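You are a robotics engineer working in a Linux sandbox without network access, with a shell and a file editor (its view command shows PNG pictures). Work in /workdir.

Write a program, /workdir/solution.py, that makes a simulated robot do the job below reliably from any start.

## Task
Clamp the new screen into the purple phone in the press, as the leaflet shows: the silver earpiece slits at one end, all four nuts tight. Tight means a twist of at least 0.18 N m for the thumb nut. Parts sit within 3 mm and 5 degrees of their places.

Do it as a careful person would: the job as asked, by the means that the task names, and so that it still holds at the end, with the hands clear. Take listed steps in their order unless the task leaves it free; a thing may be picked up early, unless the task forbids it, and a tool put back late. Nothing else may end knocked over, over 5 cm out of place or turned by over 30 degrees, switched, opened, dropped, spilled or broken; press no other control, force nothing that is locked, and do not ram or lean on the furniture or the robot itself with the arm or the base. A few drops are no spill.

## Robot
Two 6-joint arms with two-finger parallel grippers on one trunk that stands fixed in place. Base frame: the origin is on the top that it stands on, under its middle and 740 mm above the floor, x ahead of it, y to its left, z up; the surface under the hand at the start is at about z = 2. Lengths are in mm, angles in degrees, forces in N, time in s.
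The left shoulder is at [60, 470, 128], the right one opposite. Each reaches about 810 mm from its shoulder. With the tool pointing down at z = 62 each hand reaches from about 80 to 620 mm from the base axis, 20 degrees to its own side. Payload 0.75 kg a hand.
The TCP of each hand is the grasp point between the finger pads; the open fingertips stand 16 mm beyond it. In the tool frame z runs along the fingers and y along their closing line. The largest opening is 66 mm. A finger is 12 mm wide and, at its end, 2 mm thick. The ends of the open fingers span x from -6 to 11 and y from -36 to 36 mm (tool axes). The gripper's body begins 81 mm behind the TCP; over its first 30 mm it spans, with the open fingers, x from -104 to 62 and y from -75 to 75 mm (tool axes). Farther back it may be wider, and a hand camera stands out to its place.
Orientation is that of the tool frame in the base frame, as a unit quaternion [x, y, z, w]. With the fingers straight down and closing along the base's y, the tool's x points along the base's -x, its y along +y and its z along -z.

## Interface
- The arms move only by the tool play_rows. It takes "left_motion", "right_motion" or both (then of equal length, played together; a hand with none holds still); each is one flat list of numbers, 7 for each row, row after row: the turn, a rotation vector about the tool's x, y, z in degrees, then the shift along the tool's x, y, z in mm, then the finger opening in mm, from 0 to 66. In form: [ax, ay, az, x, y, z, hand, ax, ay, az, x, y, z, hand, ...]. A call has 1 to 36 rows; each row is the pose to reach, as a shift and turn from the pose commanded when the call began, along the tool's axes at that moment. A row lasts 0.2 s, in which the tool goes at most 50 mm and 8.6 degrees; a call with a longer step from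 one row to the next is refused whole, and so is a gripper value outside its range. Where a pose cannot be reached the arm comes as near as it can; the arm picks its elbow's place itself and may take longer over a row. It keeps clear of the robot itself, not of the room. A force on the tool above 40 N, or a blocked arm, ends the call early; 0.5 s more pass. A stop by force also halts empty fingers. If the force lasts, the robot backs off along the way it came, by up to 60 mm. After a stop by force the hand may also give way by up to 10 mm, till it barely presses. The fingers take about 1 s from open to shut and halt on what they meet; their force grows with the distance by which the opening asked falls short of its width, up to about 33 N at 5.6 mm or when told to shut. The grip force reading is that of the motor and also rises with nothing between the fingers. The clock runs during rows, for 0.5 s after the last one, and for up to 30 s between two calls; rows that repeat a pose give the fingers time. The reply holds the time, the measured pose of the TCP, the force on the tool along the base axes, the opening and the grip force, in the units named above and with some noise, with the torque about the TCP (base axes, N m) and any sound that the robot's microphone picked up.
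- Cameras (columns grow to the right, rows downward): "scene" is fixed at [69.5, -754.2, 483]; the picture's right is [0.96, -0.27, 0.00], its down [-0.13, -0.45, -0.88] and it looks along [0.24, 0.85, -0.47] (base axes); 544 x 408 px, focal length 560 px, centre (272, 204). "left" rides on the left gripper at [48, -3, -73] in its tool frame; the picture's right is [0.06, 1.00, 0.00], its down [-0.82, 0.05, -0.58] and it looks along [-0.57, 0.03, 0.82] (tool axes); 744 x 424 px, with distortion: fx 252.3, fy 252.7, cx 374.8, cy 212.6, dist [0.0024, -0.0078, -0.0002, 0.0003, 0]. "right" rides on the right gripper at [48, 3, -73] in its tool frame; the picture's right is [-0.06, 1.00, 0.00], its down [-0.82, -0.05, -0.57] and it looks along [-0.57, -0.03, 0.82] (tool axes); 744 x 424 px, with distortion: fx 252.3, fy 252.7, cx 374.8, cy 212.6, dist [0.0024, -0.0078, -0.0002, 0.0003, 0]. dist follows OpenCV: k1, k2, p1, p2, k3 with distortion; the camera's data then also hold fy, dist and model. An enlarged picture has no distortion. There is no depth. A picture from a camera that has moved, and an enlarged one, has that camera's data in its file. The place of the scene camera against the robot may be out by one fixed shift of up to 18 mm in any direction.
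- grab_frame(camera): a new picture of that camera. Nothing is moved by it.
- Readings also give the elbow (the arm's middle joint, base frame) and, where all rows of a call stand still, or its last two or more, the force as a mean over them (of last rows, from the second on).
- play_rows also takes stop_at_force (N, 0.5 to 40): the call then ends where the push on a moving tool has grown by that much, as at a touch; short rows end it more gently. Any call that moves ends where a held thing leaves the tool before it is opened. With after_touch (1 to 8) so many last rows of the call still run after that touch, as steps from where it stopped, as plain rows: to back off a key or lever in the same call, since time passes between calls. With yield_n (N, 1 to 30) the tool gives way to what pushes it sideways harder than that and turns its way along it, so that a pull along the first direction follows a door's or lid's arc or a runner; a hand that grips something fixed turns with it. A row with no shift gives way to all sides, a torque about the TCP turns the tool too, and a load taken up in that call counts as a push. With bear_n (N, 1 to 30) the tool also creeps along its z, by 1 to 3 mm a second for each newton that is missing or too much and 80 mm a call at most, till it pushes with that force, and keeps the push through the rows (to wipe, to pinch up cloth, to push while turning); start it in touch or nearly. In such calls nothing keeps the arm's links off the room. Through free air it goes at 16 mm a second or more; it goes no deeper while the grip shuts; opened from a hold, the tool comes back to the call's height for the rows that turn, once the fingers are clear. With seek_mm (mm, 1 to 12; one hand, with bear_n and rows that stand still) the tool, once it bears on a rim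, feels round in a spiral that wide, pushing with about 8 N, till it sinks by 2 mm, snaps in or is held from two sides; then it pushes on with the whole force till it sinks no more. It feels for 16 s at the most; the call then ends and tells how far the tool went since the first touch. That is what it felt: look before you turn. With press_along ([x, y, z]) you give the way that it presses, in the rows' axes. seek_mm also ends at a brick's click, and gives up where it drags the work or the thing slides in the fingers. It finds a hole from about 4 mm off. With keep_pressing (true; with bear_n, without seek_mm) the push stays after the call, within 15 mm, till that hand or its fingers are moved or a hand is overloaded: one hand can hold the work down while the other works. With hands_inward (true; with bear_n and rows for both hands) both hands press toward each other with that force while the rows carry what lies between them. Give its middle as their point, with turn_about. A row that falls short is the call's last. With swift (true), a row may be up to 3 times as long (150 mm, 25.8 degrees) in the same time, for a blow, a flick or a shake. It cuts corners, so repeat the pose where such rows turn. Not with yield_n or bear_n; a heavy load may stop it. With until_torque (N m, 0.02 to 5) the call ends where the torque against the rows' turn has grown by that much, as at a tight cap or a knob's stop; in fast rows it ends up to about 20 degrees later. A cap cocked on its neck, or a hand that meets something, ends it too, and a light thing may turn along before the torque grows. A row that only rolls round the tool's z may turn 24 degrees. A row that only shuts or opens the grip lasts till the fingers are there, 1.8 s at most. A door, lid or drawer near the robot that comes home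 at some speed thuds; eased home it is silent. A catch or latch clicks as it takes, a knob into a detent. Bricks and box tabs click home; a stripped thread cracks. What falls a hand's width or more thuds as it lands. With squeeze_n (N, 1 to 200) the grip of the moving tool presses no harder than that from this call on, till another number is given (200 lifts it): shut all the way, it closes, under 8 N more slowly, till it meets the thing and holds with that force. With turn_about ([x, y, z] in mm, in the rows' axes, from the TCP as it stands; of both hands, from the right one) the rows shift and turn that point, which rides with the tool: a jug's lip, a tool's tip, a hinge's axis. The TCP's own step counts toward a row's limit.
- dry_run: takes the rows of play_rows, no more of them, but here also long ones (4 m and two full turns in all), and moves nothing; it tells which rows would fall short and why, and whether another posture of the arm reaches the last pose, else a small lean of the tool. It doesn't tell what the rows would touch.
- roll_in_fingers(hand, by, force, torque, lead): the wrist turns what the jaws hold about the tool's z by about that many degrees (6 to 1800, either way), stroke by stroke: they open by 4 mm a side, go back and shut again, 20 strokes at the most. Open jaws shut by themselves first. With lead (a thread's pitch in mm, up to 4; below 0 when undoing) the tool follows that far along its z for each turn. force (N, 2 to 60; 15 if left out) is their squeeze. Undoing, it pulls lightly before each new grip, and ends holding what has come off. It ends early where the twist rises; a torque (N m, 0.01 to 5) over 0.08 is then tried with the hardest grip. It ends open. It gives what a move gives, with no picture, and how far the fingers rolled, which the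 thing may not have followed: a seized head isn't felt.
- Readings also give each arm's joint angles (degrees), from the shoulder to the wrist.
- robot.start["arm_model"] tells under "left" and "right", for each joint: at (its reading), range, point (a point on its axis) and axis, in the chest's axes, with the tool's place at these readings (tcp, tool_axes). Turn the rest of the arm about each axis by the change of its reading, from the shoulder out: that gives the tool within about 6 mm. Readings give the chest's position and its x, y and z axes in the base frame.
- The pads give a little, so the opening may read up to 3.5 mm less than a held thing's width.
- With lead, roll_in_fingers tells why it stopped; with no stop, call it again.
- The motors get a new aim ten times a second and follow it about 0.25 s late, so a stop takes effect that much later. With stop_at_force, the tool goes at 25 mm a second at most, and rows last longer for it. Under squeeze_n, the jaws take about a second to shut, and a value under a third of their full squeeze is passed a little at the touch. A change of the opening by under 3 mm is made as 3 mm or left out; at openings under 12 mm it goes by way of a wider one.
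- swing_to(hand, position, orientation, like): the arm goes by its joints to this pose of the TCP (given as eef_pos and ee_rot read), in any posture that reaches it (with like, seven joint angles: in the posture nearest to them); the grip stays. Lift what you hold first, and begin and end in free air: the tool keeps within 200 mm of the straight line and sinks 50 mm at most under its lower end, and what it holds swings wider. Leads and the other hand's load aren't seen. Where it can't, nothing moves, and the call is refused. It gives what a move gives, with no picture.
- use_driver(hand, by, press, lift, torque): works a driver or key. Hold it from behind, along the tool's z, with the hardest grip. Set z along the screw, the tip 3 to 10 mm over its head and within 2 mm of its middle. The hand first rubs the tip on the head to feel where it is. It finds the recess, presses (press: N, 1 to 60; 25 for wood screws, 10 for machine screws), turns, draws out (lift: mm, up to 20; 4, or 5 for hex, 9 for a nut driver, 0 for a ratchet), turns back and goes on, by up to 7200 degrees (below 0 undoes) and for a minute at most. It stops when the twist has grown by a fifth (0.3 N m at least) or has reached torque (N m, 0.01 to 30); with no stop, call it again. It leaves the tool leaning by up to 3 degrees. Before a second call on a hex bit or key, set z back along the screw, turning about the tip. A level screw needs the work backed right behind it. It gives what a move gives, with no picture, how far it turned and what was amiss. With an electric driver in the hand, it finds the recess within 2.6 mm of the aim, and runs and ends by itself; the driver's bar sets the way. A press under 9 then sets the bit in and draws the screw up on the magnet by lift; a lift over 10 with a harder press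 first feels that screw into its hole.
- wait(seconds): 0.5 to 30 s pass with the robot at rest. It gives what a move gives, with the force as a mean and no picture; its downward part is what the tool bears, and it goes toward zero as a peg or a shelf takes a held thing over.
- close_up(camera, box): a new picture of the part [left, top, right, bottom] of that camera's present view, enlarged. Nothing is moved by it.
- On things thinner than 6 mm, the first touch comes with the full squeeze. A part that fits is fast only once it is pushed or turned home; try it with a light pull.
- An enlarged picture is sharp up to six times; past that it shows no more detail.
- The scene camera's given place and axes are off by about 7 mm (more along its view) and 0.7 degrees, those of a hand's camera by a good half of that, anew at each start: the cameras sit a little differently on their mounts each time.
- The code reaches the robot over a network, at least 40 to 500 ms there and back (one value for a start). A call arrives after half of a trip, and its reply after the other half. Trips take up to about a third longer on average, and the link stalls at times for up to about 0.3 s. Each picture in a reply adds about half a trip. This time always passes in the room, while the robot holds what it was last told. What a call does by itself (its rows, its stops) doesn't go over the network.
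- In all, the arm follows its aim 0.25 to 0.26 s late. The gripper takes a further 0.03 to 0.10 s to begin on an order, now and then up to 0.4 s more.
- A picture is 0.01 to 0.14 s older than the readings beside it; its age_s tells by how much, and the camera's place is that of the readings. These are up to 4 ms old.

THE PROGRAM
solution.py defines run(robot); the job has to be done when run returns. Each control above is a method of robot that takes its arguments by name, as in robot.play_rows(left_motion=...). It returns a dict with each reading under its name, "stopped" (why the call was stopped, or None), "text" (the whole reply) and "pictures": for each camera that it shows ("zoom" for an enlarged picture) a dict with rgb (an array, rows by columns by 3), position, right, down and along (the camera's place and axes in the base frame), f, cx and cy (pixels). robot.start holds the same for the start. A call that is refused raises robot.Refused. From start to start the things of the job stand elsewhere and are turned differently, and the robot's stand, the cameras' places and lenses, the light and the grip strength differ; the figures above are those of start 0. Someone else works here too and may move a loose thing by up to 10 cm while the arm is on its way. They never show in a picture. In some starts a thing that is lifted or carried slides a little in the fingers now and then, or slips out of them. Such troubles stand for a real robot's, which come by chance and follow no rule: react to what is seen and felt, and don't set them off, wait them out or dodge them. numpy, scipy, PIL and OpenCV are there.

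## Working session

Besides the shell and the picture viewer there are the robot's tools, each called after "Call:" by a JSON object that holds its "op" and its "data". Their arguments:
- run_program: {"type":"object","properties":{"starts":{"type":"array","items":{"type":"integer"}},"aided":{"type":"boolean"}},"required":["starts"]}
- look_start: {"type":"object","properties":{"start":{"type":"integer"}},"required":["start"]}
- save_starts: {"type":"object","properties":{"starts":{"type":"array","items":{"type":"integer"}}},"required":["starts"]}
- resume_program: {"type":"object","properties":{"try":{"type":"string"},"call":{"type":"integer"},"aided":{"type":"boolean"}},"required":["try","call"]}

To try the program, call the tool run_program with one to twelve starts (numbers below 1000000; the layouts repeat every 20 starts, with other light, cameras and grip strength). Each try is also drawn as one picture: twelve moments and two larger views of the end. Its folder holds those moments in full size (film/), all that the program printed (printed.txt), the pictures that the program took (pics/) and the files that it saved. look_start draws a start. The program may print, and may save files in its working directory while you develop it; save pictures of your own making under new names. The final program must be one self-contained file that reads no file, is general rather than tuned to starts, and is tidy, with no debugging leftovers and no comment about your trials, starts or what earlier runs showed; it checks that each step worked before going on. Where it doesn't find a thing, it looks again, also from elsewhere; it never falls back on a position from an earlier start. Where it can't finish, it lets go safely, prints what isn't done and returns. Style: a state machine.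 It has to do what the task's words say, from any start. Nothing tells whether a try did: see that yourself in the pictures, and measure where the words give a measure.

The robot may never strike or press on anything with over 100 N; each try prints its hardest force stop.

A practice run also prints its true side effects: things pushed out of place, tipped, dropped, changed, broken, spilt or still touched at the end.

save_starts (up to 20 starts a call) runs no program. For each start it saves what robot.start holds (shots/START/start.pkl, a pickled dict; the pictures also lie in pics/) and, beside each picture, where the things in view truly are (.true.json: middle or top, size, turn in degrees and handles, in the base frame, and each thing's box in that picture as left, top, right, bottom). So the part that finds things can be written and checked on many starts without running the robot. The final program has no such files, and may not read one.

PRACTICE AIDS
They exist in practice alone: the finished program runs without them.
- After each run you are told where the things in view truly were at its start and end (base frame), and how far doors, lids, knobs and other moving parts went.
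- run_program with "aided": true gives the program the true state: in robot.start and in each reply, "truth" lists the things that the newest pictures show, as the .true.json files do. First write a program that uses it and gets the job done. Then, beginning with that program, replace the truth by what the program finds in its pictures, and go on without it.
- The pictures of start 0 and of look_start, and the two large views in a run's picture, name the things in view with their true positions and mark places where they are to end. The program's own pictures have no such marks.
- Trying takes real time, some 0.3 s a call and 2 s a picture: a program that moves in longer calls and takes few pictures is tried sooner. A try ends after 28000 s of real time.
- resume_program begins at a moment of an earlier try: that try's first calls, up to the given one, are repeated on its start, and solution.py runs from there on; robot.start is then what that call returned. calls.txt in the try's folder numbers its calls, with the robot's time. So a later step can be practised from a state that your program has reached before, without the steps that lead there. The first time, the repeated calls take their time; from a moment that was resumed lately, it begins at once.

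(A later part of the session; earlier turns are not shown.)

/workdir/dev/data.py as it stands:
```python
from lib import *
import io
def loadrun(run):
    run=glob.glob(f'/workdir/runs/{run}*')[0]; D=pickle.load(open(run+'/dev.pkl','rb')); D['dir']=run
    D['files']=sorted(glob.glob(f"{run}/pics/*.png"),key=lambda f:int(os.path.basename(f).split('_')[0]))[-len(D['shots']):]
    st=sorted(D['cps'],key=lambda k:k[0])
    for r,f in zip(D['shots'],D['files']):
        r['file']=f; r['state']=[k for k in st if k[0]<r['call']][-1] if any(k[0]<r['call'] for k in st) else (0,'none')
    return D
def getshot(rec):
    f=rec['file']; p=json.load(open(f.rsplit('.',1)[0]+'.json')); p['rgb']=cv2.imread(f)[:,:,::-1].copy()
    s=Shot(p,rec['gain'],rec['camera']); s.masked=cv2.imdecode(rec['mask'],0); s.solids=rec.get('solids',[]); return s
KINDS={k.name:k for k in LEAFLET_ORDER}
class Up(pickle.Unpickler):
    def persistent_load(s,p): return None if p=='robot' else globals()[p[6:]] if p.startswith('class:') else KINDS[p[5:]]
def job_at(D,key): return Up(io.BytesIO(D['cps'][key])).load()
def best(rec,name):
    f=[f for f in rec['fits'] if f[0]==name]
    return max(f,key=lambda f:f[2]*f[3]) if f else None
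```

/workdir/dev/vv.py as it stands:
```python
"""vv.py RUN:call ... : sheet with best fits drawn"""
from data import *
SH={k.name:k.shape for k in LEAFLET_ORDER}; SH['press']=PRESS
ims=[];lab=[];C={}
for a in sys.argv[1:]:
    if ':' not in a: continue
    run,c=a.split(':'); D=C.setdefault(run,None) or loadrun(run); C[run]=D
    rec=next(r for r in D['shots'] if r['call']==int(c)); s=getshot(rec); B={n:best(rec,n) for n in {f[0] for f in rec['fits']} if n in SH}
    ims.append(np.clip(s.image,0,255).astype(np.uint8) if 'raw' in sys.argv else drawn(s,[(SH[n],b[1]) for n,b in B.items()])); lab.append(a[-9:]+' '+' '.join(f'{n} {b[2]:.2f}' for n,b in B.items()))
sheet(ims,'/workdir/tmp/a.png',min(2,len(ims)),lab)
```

```bash
cd /workdir && cat src/f_bench.py src/g_plan.py
```

```text
# ---------------------------------------------------------------------------------------------
# The bench: what stands where, and which poses of the hands are free
# ---------------------------------------------------------------------------------------------

# The work station, from the table top under the middle of the press.
MAT_LOW, MAT_HIGH, MAT_COLOUR = np.array([-89, -310]), np.array([221, 310]), np.array([160, 150, 127])
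LEAFLET = np.array([(238, -212, 0), (238, 222, 0), (391, 222, 275), (391, -212, 275)], float)
BOTTLES = (((63, -392), 24, 100), ((7, -452), 20, 70), ((-27, -395), 20, 50))
SIDE_WALL, RISER_TOP = 590.0, 9.0

TRAVEL_HEIGHT = 115.0


def column(centre, radii, heights, lean=0.0):
    """Points on a round column, which may lean toward x by so many mm for each mm of its height."""
    rings = [np.c_[polygon(np.interp(z, heights, radii), 32, centre), np.full(32, z)] + (lean * z, 0, 0)
             for z in np.arange(heights[0], heights[-1] + 1, 10)]
    return np.concatenate(rings)


def hand_boxes(gap):
    """Boxes (low, high) round one half of a hand, in x, distance from the middle and height over the tips."""
    levels = (0, 5, 10, 16, 24, 34, 46, 70, 97)
    boxes = [((min(-6, -1 - 0.364 * top), gap / 2 - 3, bottom),
              (max(11, 9.2 + 0.183 * top), gap / 2 + 2.5 + 0.474 * top * (1.35 if top > 50 else 1), top))
             for bottom, top in zip(levels, levels[1:])]
    boxes += [((20, 0, 65), (78, 35, 135)), ((-108, 0, 97), (62, 75, 140)), ((-60, 0, 140), (60, 60, 250))]
    return np.array(boxes, float).transpose(1, 0, 2)


def clearance(hand, gap, points):
    """How near the hand comes to the points that are higher than its fingertips."""
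    lower_tip = hand[2, 3] - abs(hand[2, 1]) * gap / 2
    points = points[(points[:, 2] > lower_tip + 1) & (np.abs(points[:, :2] - hand[:2, 3]) < 190).all(1)]
    local = apply(inverse(hand), points) * (1, 1, -1)
    local[:, 1] = np.abs(local[:, 1])
    low, high = hand_boxes(gap)
    outside = np.maximum(low - local[:, None], local[:, None] - high).clip(0)
    return np.sqrt((outside ** 2).sum(2).min(initial=1e4))


class Bench:
    """The press, the parts found so far and the furniture round them."""

    def __init__(self, arms, press):
        self.arms, self.parts, self.risers, self.mishaps = arms, [], [], []
        self.disturbed = False
        self.set_station(press)

    def set_station(self, press):
        self.press, self.origin = press, press[:3, 3] * (1, 1, 0)

    def nearer_arm(self, spot):
        return min(self.arms, key=lambda arm: np.linalg.norm(arm.shoulder[:2] - spot[:2]))

    def loose(self, kind):
        return [part for part in self.parts if part.kind is kind and part.place is None]

    def open_places(self, kind):
        taken = [part.place for part in self.parts if part.kind is kind]
        return [place for place in range(len(kind.places)) if place not in taken]

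    def place_for(self, kind, place):
        """Where a part belongs in the press's frame; the screen follows the phone as that lies."""
        if kind is SCREEN:
            phone = next(part for part in self.parts if part.kind is PHONE)
            return phone.frame @ inverse(PHONE.places[0]) @ kind.places[place]
        return kind.places[place]

    def place_near(self, part):
        """The open place at which a loose part lies more or less, or None."""
        for place in self.open_places(part.kind):
            if part.kind.misplacement(part.frame, self.press @ self.place_for(part.kind, place))[0] < 10:
                return place
        return None

    def missing(self, *kinds):
        return any(len(self.loose(kind)) < len(self.open_places(kind)) for kind in kinds)

    # Room for the hands

    def obstacles(self, without=None):
        across, up = np.meshgrid(np.linspace(0, 1, 44), np.linspace(0, 1, 30))
        leaflet = LEAFLET[0] + np.outer(across, LEAFLET[1] - LEAFLET[0]) + np.outer(up, LEAFLET[3] - LEAFLET[0])
        points = [leaflet + self.origin, apply(self.press, PRESS.points)]
        points += [column((0, 0), (48, 48), (0, 50)), column((28, 0), (40, 44, 44), (60, 120, 400), lean=-0.5)]
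        points += [column(centre, (radius, radius), (0, top)) + self.origin for centre, radius, top in BOTTLES]
        points += [column(arm.shoulder[:2], (110, 110, 78, 78), (0, 15, 80, 200)) for arm in self.arms]
        points += [apply(part.frame_in(self.press), part.kind.shape.points) for part in self.parts if part is not without]
        return np.concatenate(points + self.risers)

    def allows(self, arm, hand):
        """Whether the arm reaches the pose with its elbow clear of the side wall."""
        q = arm.joints_for(hand)
        corner = arm.shoulder + rz(q[0]) @ ry(q[1]) @ (0, 0, UPPER_ARM[2])
        return arm.reaches(hand) and corner[1] + 55 < self.origin[1] + SIDE_WALL

    def nearest_allowed(self, arm, hand):
        """The pose itself, or else the nearest one on the line to the shoulder that is allowed."""
        outward = unit((hand[:3, 3] - arm.shoulder) * (1, 1, 0))
        for shift in (0, -4, -8, -15, 15, -25, 30, -40, 60, -60, 90, -90, 120, -130):
            if self.allows(arm, flat(*(shift * outward)) @ hand):
                return flat(*(shift * outward)) @ hand
        raise Setback(f'the {arm.name} arm has no way over a place')

    def travel(self, arm, hand, carry=None):
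        """Takes the hand up, over everything on the bench, and down to a pose."""
        obstacles = self.obstacles(without=carry and carry.part)
        for height in (TRAVEL_HEIGHT, 160, 220, 290):
            ends = [self.nearest_allowed(arm, raised(end, max(height - end[2, 3], 0))) for end in (arm.hand, hand)]
            first, last = (arm.joints_for(end) for end in ends)
            way = np.linspace(first, last, 3 + int(np.abs(last - first).max() / 6))
            if all(clearance(arm.hand_at(q), WIDEST, obstacles) > 10 for q in way[1:-1]):
                break
        if carry:
            way = self.low_way(carry, way, obstacles, (arm.hand[2, 3], hand[2, 3]))
        first, last = arm.hand_at(way[0]), arm.hand_at(way[-1])
        arm.follow(arm.straight(arm.hand, first, 25) + list(way[1:]) + arm.straight(last, hand, 25))

    def low_way(self, carry, way, obstacles, end_heights):
        """A way in short steps on which a part is carried no higher than it has to be."""
        arm, stride = carry.arm, 20.0
        points = carry.part.kind.shape.points
        load = apply(inverse(carry.grip), np.r_[points, points * (1, 1, 0)])
        tallest = 2 + max(kind.height for kind in LEAFLET_ORDER if self.open_places(kind))
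        length = np.linalg.norm(np.diff([arm.hand_at(q)[:3, 3] for q in way], axis=0), axis=1).sum()
        hands = [arm.hand_at(q) for q in np.linspace(way[0], way[-1], max(len(way), 2 + int(length / stride)))]
        heights = []
        for hand in hands:
            underside = apply(hand, load)
            near = cKDTree(underside[:, :2]).query(obstacles[:, :2], distance_upper_bound=30)[0] < 30
            drop = underside[:, 2].min() - obstacles[near, 2].max(initial=tallest) - 10
            while drop > 0 and not (self.allows(arm, raised(hand, -drop))
                                    and clearance(raised(hand, -drop), WIDEST, obstacles) > 10):
                drop -= 10
            heights.append(hand[2, 3] - max(drop, 0))
        heights[0], heights[-1] = np.maximum((heights[0], heights[-1]), end_heights)
        steps = np.arange(len(hands))
        heights = (np.array(heights) - stride * np.abs(steps[:, None] - steps)).max(1)
        return [arm.joints_for(raised(hand, min(height - hand[2, 3], 0))) for hand, height in zip(hands, heights)]

    def resting_pose(self, arm):
        return hand_down(arm.shoulder + (300, 0, 110), 0)

    def park(self, arm):
        if np.linalg.norm(gap_between(arm.hand, self.resting_pose(arm))[3:]) > 50:
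            self.travel(arm, self.resting_pose(arm))

    def take_over(self, arm):
        """Gets the other arm out of this one's way."""
        for other in self.arms:
            if other is not arm:
                self.park(other)

    # Looking

    def solids(self, without=None, margin=0.0):
        """The solids of the parts, which hide other things."""
        return [solid for part in self.parts if part is not without
                for solid in part.kind.shape.solids_at(part.frame_in(self.press), margin)]

    def balance(self, arm, shots):
        """Sets a camera's colours so that the mat looks as it should."""
        spots = np.array([(x, y, 2) for x in range(MAT_LOW[0] + 9, MAT_HIGH[0], 12)
                          for y in range(MAT_LOW[1] + 9, MAT_HIGH[1], 12) if abs(x) > 80 or abs(y) > 115]) + self.origin
        colours = np.concatenate([shot.colours(shot.pixels(spots))[shot.shows(spots)] for shot in shots])
        arm.gain = arm.gain * MAT_COLOUR / np.median(colours, 0)

    def spots(self, shot, sign):
        """The middles of the patches in a shot that have a part's colour and size."""
        test, height, least, most = sign
        grain, half, middle = 1.5, 280, self.origin + (66, 0, height)
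        view, known = shot.from_above(middle, half, grain)
        y, x = (np.indices(known.shape) - half) * grain + middle[1::-1, None, None]
        known &= np.hypot(x - shot.eye[0], y - shot.eye[1]) < 1.3 * shot.eye[2]
        known &= (np.abs(x - middle[0]) < 270) & (y > middle[1] - 385) & (np.hypot(x, y) > 70)
        for arm in self.arms:
            known &= np.hypot(x - arm.shoulder[0], y - arm.shoulder[1]) > 112
        known = known.astype(np.uint8)
        covers = [LEAFLET + self.origin] + [apply(self.press, PRESS.points[PRESS.group != 'bolt'])] * (test is dark)
        covers += [apply(part.frame_in(self.press), part.kind.shape.points)
                   for part in self.parts if part.place is not None and part.kind.sign == sign]
        for cover in covers:
            cells = (shot.on_level(shot.pixels(cover), height)[:, :2] - middle[:2]) / grain + half
            cv2.fillConvexPoly(known, cv2.convexHull(cells.clip(-2e4, 2e4).astype(np.int32)), 0)
        brush = cv2.getStructuringElement(cv2.MORPH_ELLIPSE, (1 + 2 * int(0.2 * np.sqrt(least) / grain),) * 2)
        patches = cv2.morphologyEx(test(view) & known, cv2.MORPH_OPEN, brush)
        _, _, sizes, centres = cv2.connectedComponentsWithStats(patches)
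        return [middle + (*(centre - half) * grain, 0) for size, centre in zip(sizes[1:, 4], centres[1:])
                if least < size * grain ** 2 < most]

    def go_over(self, spot, turn):
        """Takes the nearer arm to a view of a spot, looking outward but for the given turn. Returns that arm."""
        arm = self.nearer_arm(spot)
        away = spot[:2] - arm.shoulder[:2]
        hand = hand_down((*spot[:2], 230), np.degrees(np.arctan2(away[1], away[0])) + turn) @ flat(x=40)
        self.take_over(arm)
        arm.opening = 14
        self.travel(arm, self.nearest_allowed(arm, hand))
        return arm

    def look_over(self, spot, turn):
        """Adds the missing parts that are seen from over a spot."""
        arm = self.go_over(spot, turn)
        overview = arm.shoot()
        for kinds in ((BASE_PAD,), (TOP_PAD,), (PHONE,), (SCREEN,), (PLATE,), (STOP, NUT), (SPACER,)):
            for patch in self.spots(overview, kinds[0].sign):
                known = [part for part in self.parts if part.kind in kinds or not self.disturbed]
                if self.missing(*kinds) and not any(part.covers(patch, self.press, 4) for part in known):
                    self.identify(arm, kinds, patch, 8 + 0.3 * kinds[0].shape.radius)

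    def identify(self, arm, kinds, spot, radius):
        """Looks closely round a spot, and adds the part that lies there if it is of one of the kinds.

        Once things have been disturbed, a part may also lie or lean on the press or on another part;
        a slab is then looked at from two sides.
        """
        reach = kinds[0].shape.radius * (1 + 0.2 * self.disturbed) + radius
        box = spot + reach * np.array(list(itertools.product((-1, 1), (-1, 1), (0,))))
        twice = self.disturbed and kinds[0] in SLABS
        shots = [self.go_over(spot, turn).shoot(box) for turn in (0, 90)] if twice else [arm.shoot(box)]
        for shot in shots:
            shot.solids = PRESS.solids_at(self.press)
        by_press = (np.abs(apply(inverse(self.press), spot)[:2]) < np.array([65, 100]) + reach).all()
        levels = range(3, 74 if by_press else 14, 10) if self.disturbed else (3,)
        found = []
        for shot, kind, level in itertools.product(shots, kinds, levels):
            for rotation in (np.eye(3), *kind.falls * self.disturbed):
                below = shot.on_level(shot.pixels(spot), level + kind.height)[0] - kind.height * UP
                guess = kind.resting(rotation, below)
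                fit = locate(shot, kind, guess, radius, 180)
                likely = abs(tilt_of(fit.frame) - tilt_of(guess)) < 25 and -9 < fit.frame[2, 3] - guess[2, 3] < 13
                if twice:
                    fit = locate_leaning(shots, kind, fit.frame)
                    likely = fit.quality > 0.7 and tilt_of(fit.frame) < 75 and -6 < fit.frame[2, 3] < 85
                points = apply(fit.frame, kind.shape.points)
                known = any(part.kind is kind and part.covers(points.mean(0), self.press, -3) for part in self.parts)
                if shot.shows(points[kind.shape.group != 'under']).mean() > 0.75 and not known and likely and fit.quality > 0.62:
                    found.append((fit.merit, kind, fit.frame))
        if found:
            self.add(*max(found, key=lambda entry: entry[0])[1:])

    def add(self, kind, frame):
        """Takes note of a part that is still wanted, and of the riser that it lies on."""
        if self.missing(kind) or not self.disturbed:
            self.parts.append(Part(kind, frame))
        if kind in (BASE_PAD, SCREEN) and 5 < frame[2, 3] < 14 and not self.disturbed:
            riser = [(x, y, 0) for x in range(-60, 61, 6) for y in range(-24, 25, 6)]
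            self.risers.append(apply(flat(*frame[:2, 3], RISER_TOP, yaw_of(frame)), riser))
# ---------------------------------------------------------------------------------------------
# Choosing the next move
# ---------------------------------------------------------------------------------------------

FINGER_ROOM, MOST_LEAN = 12.0, 38.0
LEANS = np.linspace(-MOST_LEAN, MOST_LEAN, 9)


class Carry:
    """One trip of a part: with which arm and grip, and to which place of the press or spot of the table.

    grip is the hand's pose in the part's frame; goal is the part's pose in the press's frame.
    With a shift, the part is not lifted but dragged that far.
    """

    def __init__(self, cost, arm=None, part=None, grip=None, goal=None, place=None, shift=None):
        self.cost, self.arm, self.part, self.grip, self.goal, self.place = cost, arm, part, grip, goal, place
        self.shift, self.tries = shift, 0


def easiest(*carries):
    return min(carries, key=lambda carry: carry.cost, default=Carry(np.inf))


class Planner:
    """Finds the easiest trip for one part, by way of a free spot where one grip will not do."""

    def __init__(self, bench, part):
        self.bench, self.part, self.kind = bench, part, part.kind
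        self.obstacles, self.strains = bench.obstacles(without=part), {}

    def strain(self, arm, hand, rise, gap=WIDEST):
        """How awkward it is to take the pose from so much higher; infinite where it cannot be done."""
        key = (arm.name, rise, gap, *np.round(hand[:3], 2).flat)
        if key not in self.strains:
            self.strains[key] = np.inf
            if tilt_of(hand) > 179 - MOST_LEAN and self.bench.allows(arm, raised(hand, rise)) and self.bench.allows(arm, hand):
                room = clearance(hand, min(self.kind.width + FINGER_ROOM, gap), self.obstacles)
                q = arm.joints_for(raised(hand, rise))
                mishaps = sum(np.linalg.norm(gap_between(hand, other) * (2, 2, 1, 1, 1, 0.3)) < 20
                              for other in self.bench.mishaps)
                if room > 0.5 and q[2] > 26:
                    self.strains[key] = (1.5 * max(5 - room, 0) + 0.3 * max(55 - q[2], 0) + 0.3 * max(q[2] - 140, 0)
                                         + 0.4 * max(abs(q[5]) - 150, 0) + 0.005 * abs(q[5]) + 2 * mishaps ** 2)
        return self.strains[key]

    def carry(self, start, goals):
        """The easiest trip from a pose to one of the goals, each given as (place or None, pose in the press)."""
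        best, press = Carry(np.inf), self.bench.press
        for arm, (grip, oddness) in itertools.product(self.bench.arms, self.kind.grips):
            taking = oddness + self.strain(arm, start @ grip, 15)
            for (place, goal), turn in itertools.product(goals, range(0, 360, self.kind.period)):
                if taking >= best.cost:
                    break
                hand = press @ goal @ flat(yaw=turn) @ grip
                looking_away = (hand[:2, 0] @ (press[:2, 3] - hand[:2, 3])) / 50 * (place is not None)
                cost = taking + self.strain(arm, hand, self.kind.entry + 8) + 2 + looking_away
                if cost < best.cost:
                    best = Carry(cost, arm, self.part, grip, goal @ flat(yaw=turn), place)
        return best

    def free_spots(self):
        """Level spots with room round them, those nearest to both arms first."""
        size, origin = self.kind.shape.radius, self.bench.origin
        low = self.obstacles[self.obstacles[:, 2] < 80, :2]
        spots = []
        for spot in itertools.product(range(-180, 200, 20), range(-280, 281, 20)):
            inside = min(*(spot - MAT_LOW), *(MAT_HIGH - spot))
            on_press = (np.abs(spot) < (75, 110)).all()
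            on_part = any(part.covers(origin + (*spot, 0), self.bench.press, 0) for part in self.bench.parts)
            room = np.linalg.norm(low - origin[:2] - spot, axis=1).min()
            if abs(inside) > size + 3 and room > size + 14 and not on_press and not on_part and origin[0] + spot[0] > 70:
                spots.append(origin + (*spot, 2.0 * (inside > 0)))
        return sorted(spots, key=lambda spot: max(np.linalg.norm(spot - arm.shoulder) for arm in self.bench.arms))

    def places(self):
        return [(place, self.bench.place_for(self.kind, place)) for place in self.bench.open_places(self.kind)]

    def by_way_of_table(self):
        best, tried = Carry(np.inf), 0
        for spot, yaw in itertools.product(self.free_spots(), range(0, self.kind.period, 30)):
            frame = self.kind.turned(flat(*(spot - self.kind.shape.middle * (1, 1, 0))), yaw)
            first = self.carry(self.part.stance, [(None, inverse(self.bench.press) @ frame)])
            if first.cost < best.cost:
                first.cost += self.carry(frame, self.places()).cost
                best = easiest(best, first)
            tried += np.isfinite(best.cost)
            if tried > 60:
                break
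        return best

    def drag(self, shift):
        """The easiest way to drag the part by a shift."""
        start, best = self.part.stance, Carry(np.inf)
        top = apply(start, self.kind.shape.middle)
        if self.part.fallen:
            points = apply(start, self.kind.shape.points)
            top = points[points[:, 2] > points[:, 2].max() - 2].mean(0)
        for arm, yaw in itertools.product(self.bench.arms, range(0, 360, 45)):
            hand = hand_down(top, yaw_of(start) + yaw) @ flat(x=-TIP_ASIDE)
            cost = sum(self.strain(arm, flat(*step) @ hand, 15, 0) for step in (0 * shift, shift))
            best = easiest(best, Carry(cost, arm, self.part, inverse(start) @ hand, shift=shift))
        return best

    def by_toppling(self):
        """The drag that tips a fallen part over toward its underside."""
        return self.drag(-18 * unit(self.part.frame[:2, 2]))

    def by_dragging(self):
        """The easiest drag that gets the part away from what hinders the fingers."""
        start, best = self.part.stance, Carry(np.inf)
        heights = apply(inverse(start), self.obstacles)[:, 2]
        beside = self.obstacles[(heights > 2) & (heights < 40) & ~self.kind.spans(start, self.obstacles)]
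        for bearing in range(0, 360, 30):
            for distance in (10, 20, 35, 50):
                shift = rz(bearing)[:2, 0] * distance
                if self.kind.spans(flat(*shift) @ start, beside).any():
                    break
                drag, moved = self.drag(shift), flat(*shift) @ start
                taking = min(oddness + self.strain(arm, moved @ grip, 15)
                             for arm in self.bench.arms for grip, oddness in self.kind.grips)
                drag.cost += distance / 10 + min(self.carry(moved, self.places()).cost, taking + 15)
                best = easiest(best, drag)
        return best

    def grips_of_round(self):
        """Grips across a round part that lies on its side or upside down."""
        start, shape = self.part.frame, self.kind.shape
        centre = apply(start, shape.middle - 5 * UP)
        bearing = np.degrees(np.arctan2(start[1, 2], start[0, 2]))
        depth = min(centre[2] - apply(start, shape.points)[:, 2].min() - 4.5, 4.5)
        return [inverse(start) @ hand_down(centre, bearing + yaw, lean) @ flat(-TIP_ASIDE, 0, depth)
                for yaw in range(0, 360, 30 if tilt_of(start) > 165 else 180) for lean in LEANS]

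    def grips_of_leaning(self):
        """Grips across a leaning slab. The hand follows its roll only so far, hinged on its lower edge."""
        slope = self.part.frame[2, 1]
        roll, edge = np.degrees(np.arcsin(slope)), flat(y=-np.sign(slope) * self.kind.width / 2)
        hinges = [edge @ pose(rx(np.clip(roll, -most, most) - roll), (0, 1.5 * slope, 0)) @ inverse(edge) for most in (32, 20)]
        return [hinge @ hand_down((x, 0, self.kind.tips), yaw, lean) @ flat(x=-3)
                for hinge in hinges for x in range(-40, 41, 10) for yaw in (0, 180) for lean in range(-60, 61, 15)]

    def by_rolling(self):
        """The trip to a free spot that turns a fallen part farthest back toward upright, by the lean of the hand."""
        best, start, spots = Carry(np.inf), self.part.frame, self.free_spots()[::5]
        grips = self.grips_of_leaning() if self.kind in SLABS else self.grips_of_round()
        for arm, grip in itertools.product(self.bench.arms, grips):
            taking = self.strain(arm, start @ grip, 30) - (start @ grip)[2, 0] + 0.05 * abs(grip[0, 3])
            lean = min(LEANS, key=lambda lean: tilt_of(hand_down(UP, 0, lean) @ inverse(grip)))
            for spot, heading in itertools.product(spots, range(0, 360, 45)):
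                hand = hand_down(spot + 5 * UP, heading, lean)
                end = hand @ inverse(grip)
                if taking + 0.2 * tilt_of(end) >= best.cost:
                    break
                cost = taking + 0.2 * tilt_of(end) + self.strain(arm, hand, 30) + np.linalg.norm(spot - start[:3, 3]) / 100
                if cost < best.cost:
                    best = Carry(cost, arm, self.part, grip, inverse(self.bench.press) @ self.kind.resting(end[:3, :3], spot))
        return best


def next_carry(bench, kind):
    """The easiest trip that brings some part of a kind nearer to its place, or None. Fallen parts go first."""
    fallen = [Planner(bench, part) for part in bench.loose(kind) if part.fallen]
    upright = [Planner(bench, part) for part in bench.loose(kind) if not part.fallen]
    best, planners, detours = easiest(*map(Planner.by_rolling, fallen)), fallen, [(Planner.by_toppling, 24)]
    if upright and np.isinf(best.cost):
        trips = [[planner.carry(planner.part.stance, [place]) for place in planner.places()] for planner in upright]
        pairs = linear_sum_assignment([[min(trip.cost, 100) for trip in row] for row in trips])
        best = easiest(*(trips[row][column] for row, column in zip(*pairs)))
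        planners, detours = upright, [(Planner.by_way_of_table, 4), (Planner.by_dragging, 16)]
    for (way_round, extra), planner in itertools.product(detours, planners):
        if best.cost > extra + 8:
            detour = way_round(planner)
            detour.cost += extra
            best = easiest(best, detour)
    return best if np.isfinite(best.cost) else None
```

```bash
cd /workdir/dev && python3 vv.py 041_start53:746 041_start53:750 041_start53:753 041_start53:688 ; tail -40 ../runs/041_start53/notes.txt | cut -c1-170
```

```text
[754 1467]   locate thumb nut q0.30 n32 [163.2   53.9   41.54] gap [ 4.16 -3.32 12.63  5.3  -1.16 -1.46] tilt 5.3
[754 1467]   locate thumb nut q0.29 n24 [162.26  49.63  54.1 ] gap [   1.09   -5.35 -152.99    4.36  -19.43   -1.46] tilt 94.0
[754 1467]   locate thumb nut q0.25 n33 [157.52  54.87  60.31] gap [-5.03  0.7  -2.81 -0.38 -0.19  3.31] tilt 174.9
[754 1467]   locate thumb nut q0.30 n32 [160.74  50.79  51.56] gap [-1.76 -6.35 11.82  6.21 -3.21 -1.44] tilt 6.6
[754 1467]   locate thumb nut q0.26 n35 [134.73  64.88  62.47] gap [  1.21   2.35  58.07 -19.8   -3.12  -3.09] tilt 92.1
[754 1467]   locate thumb nut q0.28 n39 [145.73  65.68  69.12] gap [  3.9    3.27 121.79  -8.8   11.68   2.12] tilt 175.8
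[754 1467]   locate thumb nut q0.31 n34 [142.09  57.59  64.13] gap [ 1.97 -2.33  1.45 -9.07  4.65  1.13] tilt 3.1
[754 1467]   locate thumb nut q0.19 n25 [154.17  49.52  74.16] gap [  2.91   0.98  41.18   3.01 -17.42  -1.39] tilt 93.0
[754 1467]   locate thumb nut q0.23 n33 [151.12  53.82  79.34] gap [   0.73    1.14 -159.39   -0.04    0.88    2.34] tilt 179.0
[754 1467]   locate thumb nut q0.36 n39 [140.63  56.81  70.39] gap [ 2.66 -2.64  1.26 -7.16  4.93 -2.61] tilt 3.8
[754 1467]   locate thumb nut q0.31 n41 [144.7   49.76  81.17] gap [ -1.11  -4.04 137.38  -3.1  -16.11  -4.39] tilt 86.8
[754 1467]   locate thumb nut q0.23 n32 [148.78  52.94  87.25] gap [ -2.49   1.9  -66.94   0.98   1.06   0.25] tilt 177.0
[755 1467]   locate thumb nut q0.31 n19 [159.41  68.51   3.71] gap [ 1.   -1.42 -6.93 -4.07 19.97  0.71] tilt 1.7
[755 1467]   locate thumb nut q0.56 n32 [185.9   52.06  12.52] gap [  -2.82    5.94 -128.76   22.41  -10.49   -3.04] tilt 84.7
[755 1467]   locate thumb nut q0.14 n6 [164.53  48.69  17.54] gap [-0.11 -0.2   0.01  1.04  0.15  0.54] tilt 179.8
[755 1467]   locate thumb nut q0.28 n21 [156.23  67.21  11.86] gap [ 0.28  2.07 -5.23 -4.14 19.37 -1.14] tilt 2.1
[755 1467]   locate thumb nut q0.30 n37 [146.56  72.71  26.33] gap [  1.76   1.72  54.78 -13.82  10.87   0.77] tilt 92.3
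[755 1467]   locate thumb nut q0.28 n28 [157.21  66.48  28.67] gap [  -0.34    4.58 -177.96   -3.17   18.64    1.67] tilt 177.0
[755 1467]   locate thumb nut q0.28 n28 [154.35  64.25  22.25] gap [-3.74 -0.66 -3.64 -2.92 17.11 -0.75] tilt 3.8
[755 1467]   locate thumb nut q0.29 n37 [144.72  71.62  32.65] gap [  1.85   0.3   54.15 -12.55  10.49  -2.91] tilt 91.7
[755 1467]   locate thumb nut q0.21 n27 [155.37  65.8   35.69] gap [-0.34 -0.51 59.3  -1.9  18.67 -1.31] tilt 179.4
[755 1467]   locate thumb nut q0.31 n33 [165.8   53.19  34.07] gap [-0.19 -4.66  3.4  11.64  6.76  1.07] tilt 4.7
[755 1467]   locate thumb nut q0.40 n33 [156.25  66.59  46.15] gap [-0.26  0.08 33.39  2.08  6.16  0.6 ] tilt 89.8
[755 1467]   locate thumb nut q0.26 n32 [150.69  63.77  47.34] gap [ -0.67   2.76 -89.71  -3.47  17.34   0.34] tilt 177.4
[755 1467]   locate thumb nut q0.31 n33 [163.33  53.8   43.12] gap [ 5.09 -5.9  12.68 12.27  8.08  0.12] tilt 7.8
[755 1467]   locate thumb nut q0.32 n43 [137.71  67.4   54.13] gap [  2.13   1.91  53.68 -13.35   7.68  -1.43] tilt 92.7
[755 1467]   locate thumb nut q0.28 n38 [164.48  53.28  57.34] gap [  -0.39   -5.09 -166.44   13.43    7.56    0.34] tilt 176.5
[755 1467]   locate thumb nut q0.31 n33 [160.68  50.48  51.34] gap [-3.16 -4.01 10.55 12.73  5.47 -1.66] tilt 5.1
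[755 1467]   locate thumb nut q0.29 n39 [134.77  65.37  64.57] gap [  1.5    0.65  54.51 -13.18   6.36  -0.99] tilt 91.6
[755 1467]   locate thumb nut q0.24 n32 [160.22  51.45  66.58] gap [   9.22   -4.61 -107.71   12.27    6.43   -0.42] tilt 171.2
[755 1467]   locate thumb nut q0.31 n33 [157.44  49.24  60.72] gap [-2.12 -5.16 11.93 12.6   4.93 -2.28] tilt 5.6
[755 1467]   locate thumb nut q0.31 n38 [158.84  56.71  73.44] gap [ -2.66  -0.16 -66.01  14.    -1.61  -2.12] tilt 88.0
[755 1467]   locate thumb nut q0.23 n33 [144.62  58.93  78.33] gap [-3.65 -0.2  -2.8  -0.22 14.62  1.33] tilt 176.3
[755 1467]   locate thumb nut q0.31 n34 [141.09  56.47  68.57] gap [ 2.3  -2.27 -2.83 -0.64 12.86 -4.43] tilt 3.2
[755 1467]   locate thumb nut q0.31 n42 [145.65  49.01  80.49] gap [ -1.68  -1.41 142.54   3.92  -8.59  -5.06] tilt 88.6
[755 1467]   locate thumb nut q0.28 n38 [140.33  56.82  87.57] gap [-2.29 -0.96 54.73 -1.4  13.21  0.57] tilt 177.6
[755 1467] STATE choose
[755 1467] STATE finish
[756 1483]   move l 19 to [362.9 468.9 236.5] dq [ 82.6 -26.6  31.6  -0.2  -4.6  95.4] miss [-0.08 -0.22  0.15  2.86 -1.12 -1.5 ] F [3.9, -1.6, 1.8] w 14.0
[756 1483] PRINT Not done: 2 x thumb nut to place, 4 x thumb nut to tighten.
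```

View /workdir/tmp/a.png

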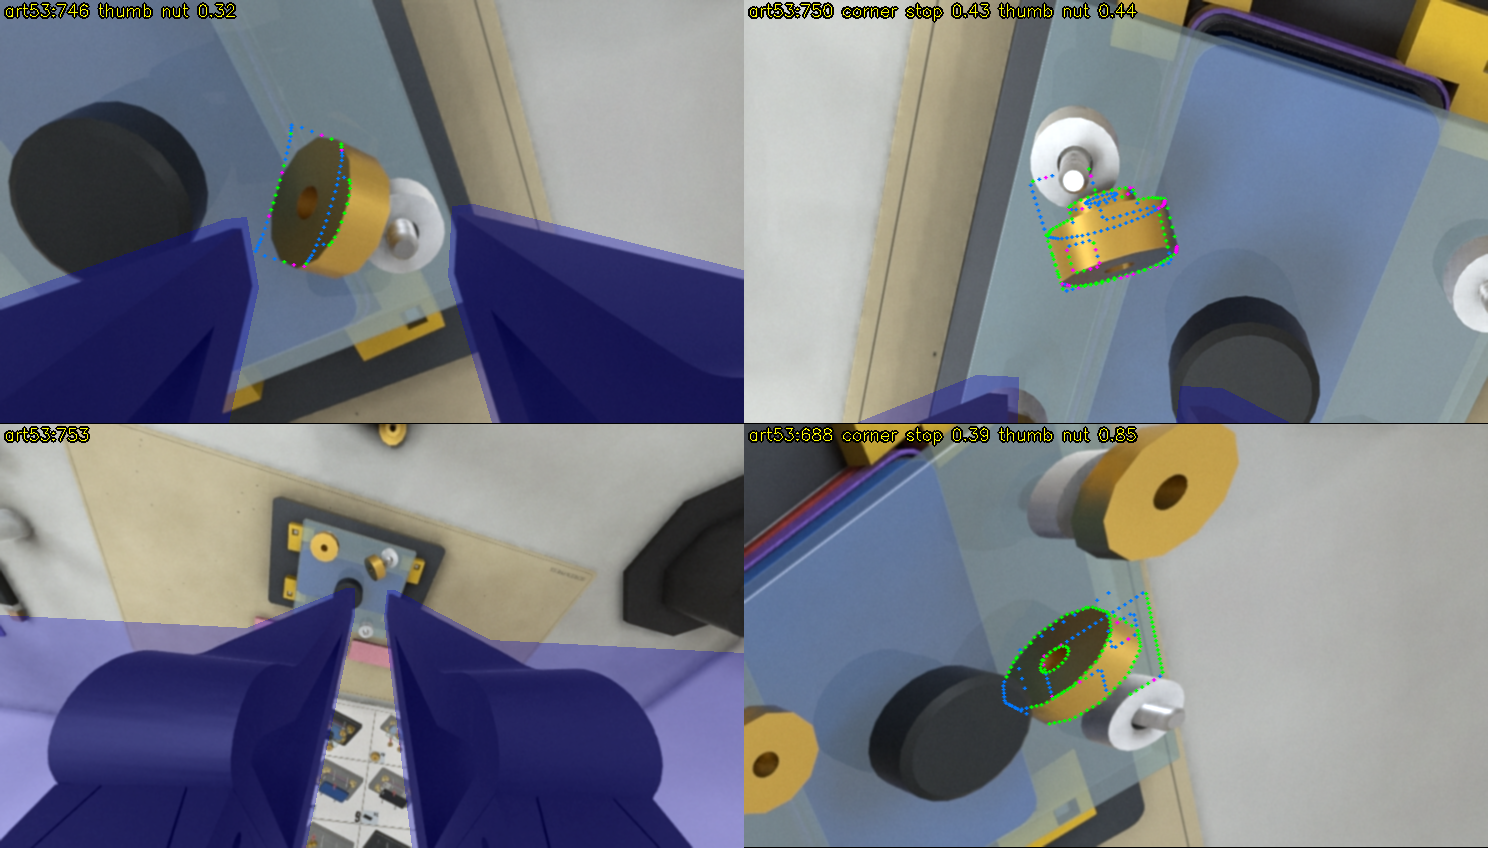

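```bash
cd /workdir/runs/041_start53; ls; grep -n "STATE\|PRINT" notes.txt | tail -50 | cut -c1-150; cat printed.txt | tail -20 | cut -c1-300
```

```text
calls.txt
dev.pkl
film
film.png
notes.txt
pics
printed.txt
solution.py
1:[669 0] STATE seek
2:[669 0] PRINT Looking for the thumb nut again.
117:[677 1250] STATE choose
118:[677 1250] STATE survey
256:[697 1310] STATE choose
257:[697 1310] STATE survey
299:[714 1363] STATE choose
300:[714 1363] STATE survey
310:[730 1410] STATE choose
311:[730 1410] STATE approach thumb nut right place None cost 24.1 lean 90 shift [-8.8 15.7] at [ 2.32 12.43]
315:[733 1424] STATE drag
326:[743 1439] STATE inspect
330:[746 1440] STATE seek
331:[746 1440] PRINT Looking for the thumb nut again.
447:[755 1467] STATE choose
448:[755 1467] STATE finish
450:[756 1483] PRINT Not done: 2 x thumb nut to place, 4 x thumb nut to tighten.
[669] Looking for the thumb nut again.
[746] Looking for the thumb nut again.
[756] Not done: 2 x thumb nut to place, 4 x thumb nut to tighten.
calls 756 sim 1483 real 455 cpu 74
```

```bash
cd /workdir/runs/041_start53; grep -n "locate thumb nut q0\.[6-9]" notes.txt | cut -c1-170 | head -40; cd ../../dev; sed -n 1,60p data.py
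```

```text
22:[672 1234]   locate thumb nut q0.98 n118 [158.73  42.85  59.88] gap [-1.51  5.39 29.89 -5.48 -0.91 14.33] tilt 89.9
25:[672 1234]   locate thumb nut q0.98 n118 [158.62  43.26  60.81] gap [-1.82  5.91 29.9  -4.25 -5.03  5.25] tilt 89.8
28:[672 1234]   locate thumb nut q0.98 n118 [158.54  43.6   61.58] gap [-1.96  5.89 29.91 -3.   -9.22 -3.98] tilt 89.6
31:[672 1234]   locate thumb nut q0.98 n118 [158.42  44.05  62.59] gap [ -2.08   5.57  29.96  -1.77 -13.3  -12.97] tilt 89.4
34:[672 1234]   locate thumb nut q0.95 n114 [158.26  44.73  64.08] gap [ -2.23   4.94  30.01  -0.59 -17.16 -21.48] tilt 89.1
76:[676 1250]   locate thumb nut q0.69 n93 [160.4   43.56  56.49] gap [ -0.5    2.45  30.04 -12.22  -5.5   20.94] tilt 90.2
79:[676 1250]   locate thumb nut q0.95 n123 [158.89  43.64  60.65] gap [-1.43  4.55 29.9  -9.75 -5.76 15.09] tilt 89.8
82:[676 1250]   locate thumb nut q0.96 n125 [158.62  43.66  61.36] gap [-1.83  5.91 29.82 -6.03 -6.09  5.81] tilt 89.8
85:[676 1250]   locate thumb nut q0.96 n124 [158.34  43.67  62.1 ] gap [-2.12  6.68 29.78 -2.33 -6.43 -3.46] tilt 89.7
88:[676 1250]   locate thumb nut q0.93 n121 [158.02  43.7   62.95] gap [ -2.12   6.27  29.78   1.34  -6.75 -12.61] tilt 89.6
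91:[676 1250]   locate thumb nut q0.92 n119 [157.57  43.71  64.04] gap [ -2.37   6.63  29.72   4.88  -7.09 -21.51] tilt 89.4
139:[682 1268]   locate thumb nut q0.89 n118 [158.38  42.44  59.62] gap [-1.35  5.06 29.59  1.9   6.59 14.06] tilt 90.0
142:[682 1268]   locate thumb nut q0.94 n124 [158.96  43.99  61.02] gap [-1.8   6.09 29.79 -1.69 -3.04  5.47] tilt 89.8
145:[682 1268]   locate thumb nut q0.96 n127 [159.53  45.49  62.35] gap [ -2.2    6.91  30.03  -5.28 -12.72  -3.2 ] tilt 89.7
148:[682 1268]   locate thumb nut q0.93 n122 [160.17  47.18  63.85] gap [ -2.6    7.55  30.26  -8.8  -22.21 -11.71] tilt 89.5
164:[688 1284]   locate thumb nut q0.65 n17 [131.91  68.53   2.15] gap [-2.42  1.52 -0.42 -1.46 -1.91 -0.85] tilt 2.9
174:[688 1284]   locate thumb nut q0.81 n91 [156.98  45.64  58.36] gap [ -1.39   6.29  30.16   6.4  -19.23  12.81] tilt 90.3
177:[688 1284]   locate thumb nut q0.85 n96 [158.28  44.37  60.51] gap [ -1.18   6.52  29.83   1.97 -13.98   4.96] tilt 90.5
180:[688 1284]   locate thumb nut q0.84 n95 [159.82  42.91  63.03] gap [-0.78  6.44 29.43 -2.22 -8.92 -2.52] tilt 90.9
183:[688 1284]   locate thumb nut q0.72 n81 [161.7   41.18  65.99] gap [-0.3   5.9  28.8  -6.08 -4.12 -9.57] tilt 91.2
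207:[691 1293]   locate thumb nut q0.87 n103 [158.16  45.68  59.51] gap [ -1.69   6.48  29.74   9.54 -30.18  13.95] tilt 90.0
210:[691 1293]   locate thumb nut q0.88 n104 [158.76  44.29  60.77] gap [ -1.45   6.45  29.78   4.98 -19.74   5.21] tilt 90.3
213:[691 1293]   locate thumb nut q0.90 n106 [159.2   43.29  61.68] gap [-1.3   6.63 29.8   0.26 -8.9  -3.88] tilt 90.4
216:[691 1293]   locate thumb nut q0.83 n98 [159.81  42.07  62.88] gap [ -0.9    6.83  29.61  -4.29   1.71 -12.68] tilt 90.9
242:[697 1310]   locate thumb nut q0.94 n126 [158.33  43.5   60.73] gap [-1.75  6.01 29.87 -8.05 -2.23 15.17] tilt 89.9
245:[697 1310]   locate thumb nut q0.94 n126 [158.15  43.72  61.41] gap [-1.75  5.52 29.83 -5.45 -5.36  5.85] tilt 89.7
248:[697 1310]   locate thumb nut q0.94 n126 [157.95  43.98  62.2 ] gap [-1.7   4.75 29.81 -2.87 -8.46 -3.36] tilt 89.6
251:[697 1310]   locate thumb nut q0.95 n123 [157.58  44.41  63.57] gap [ -1.54   3.1   29.78  -0.46 -11.38 -11.99] tilt 89.3
254:[697 1310]   locate thumb nut q0.89 n116 [157.22  44.83  64.89] gap [ -1.45   1.82  29.77   1.96 -14.31 -20.67] tilt 89.1
277:[700 1320]   locate thumb nut q0.95 n128 [159.09  43.51  60.55] gap [-1.64  6.24 29.97 -7.63  3.11 14.99] tilt 90.0
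280:[700 1320]   locate thumb nut q0.95 n127 [158.98  43.82  61.06] gap [-1.81  6.4  29.94 -5.46 -2.9   5.51] tilt 89.9
283:[700 1320]   locate thumb nut q0.95 n127 [158.87  44.13  61.55] gap [-1.89  6.32 29.96 -3.28 -8.92 -4.  ] tilt 89.8
286:[700 1320]   locate thumb nut q0.93 n125 [158.74  44.54  62.2 ] gap [ -1.93   5.98  29.96  -1.14 -14.84 -13.36] tilt 89.7
289:[700 1320]   locate thumb nut q0.92 n123 [158.52  45.18  63.21] gap [ -2.02   5.5   30.05   0.93 -20.53 -22.34] tilt 89.5
314:[733 1424]   locate thumb nut q0.92 n120 [158.16  43.35  60.94] gap [-0.36  1.24  0.65 -0.47 -0.93 -0.58] tilt 90.4
from lib import *
import io
def loadrun(run):
    run=glob.glob(f'/workdir/runs/{run}*')[0]; D=pickle.load(open(run+'/dev.pkl','rb')); D['dir']=run
    D['files']=sorted(glob.glob(f"{run}/pics/*.png"),key=lambda f:int(os.path.basename(f).split('_')[0]))[-len(D['shots']):]
    st=sorted(D['cps'],key=lambda k:k[0])
    for r,f in zip(D['shots'],D['files']):
        r['file']=f; r['state']=[k for k in st if k[0]<r['call']][-1] if any(k[0]<r['call'] for k in st) else (0,'none')
    return D
def getshot(rec):
    f=rec['file']; p=json.load(open(f.rsplit('.',1)[0]+'.json')); p['rgb']=cv2.imread(f)[:,:,::-1].copy()
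    s=Shot(p,rec['gain'],rec['camera']); s.masked=cv2.imdecode(rec['mask'],0); s.solids=rec.get('solids',[]); return s
KINDS={k.name:k for k in LEAFLET_ORDER}
class Up(pickle.Unpickler):
    def persistent_load(s,p): return None if p=='robot' else globals()[p[6:]] if p.startswith('class:') else KINDS[p[5:]]
def job_at(D,key): return Up(io.BytesIO(D['cps'][key])).load()
def best(rec,name):
    f=[f for f in rec['fits'] if f[0]==name]
    return max(f,key=lambda f:f[2]*f[3]) if f else None
```

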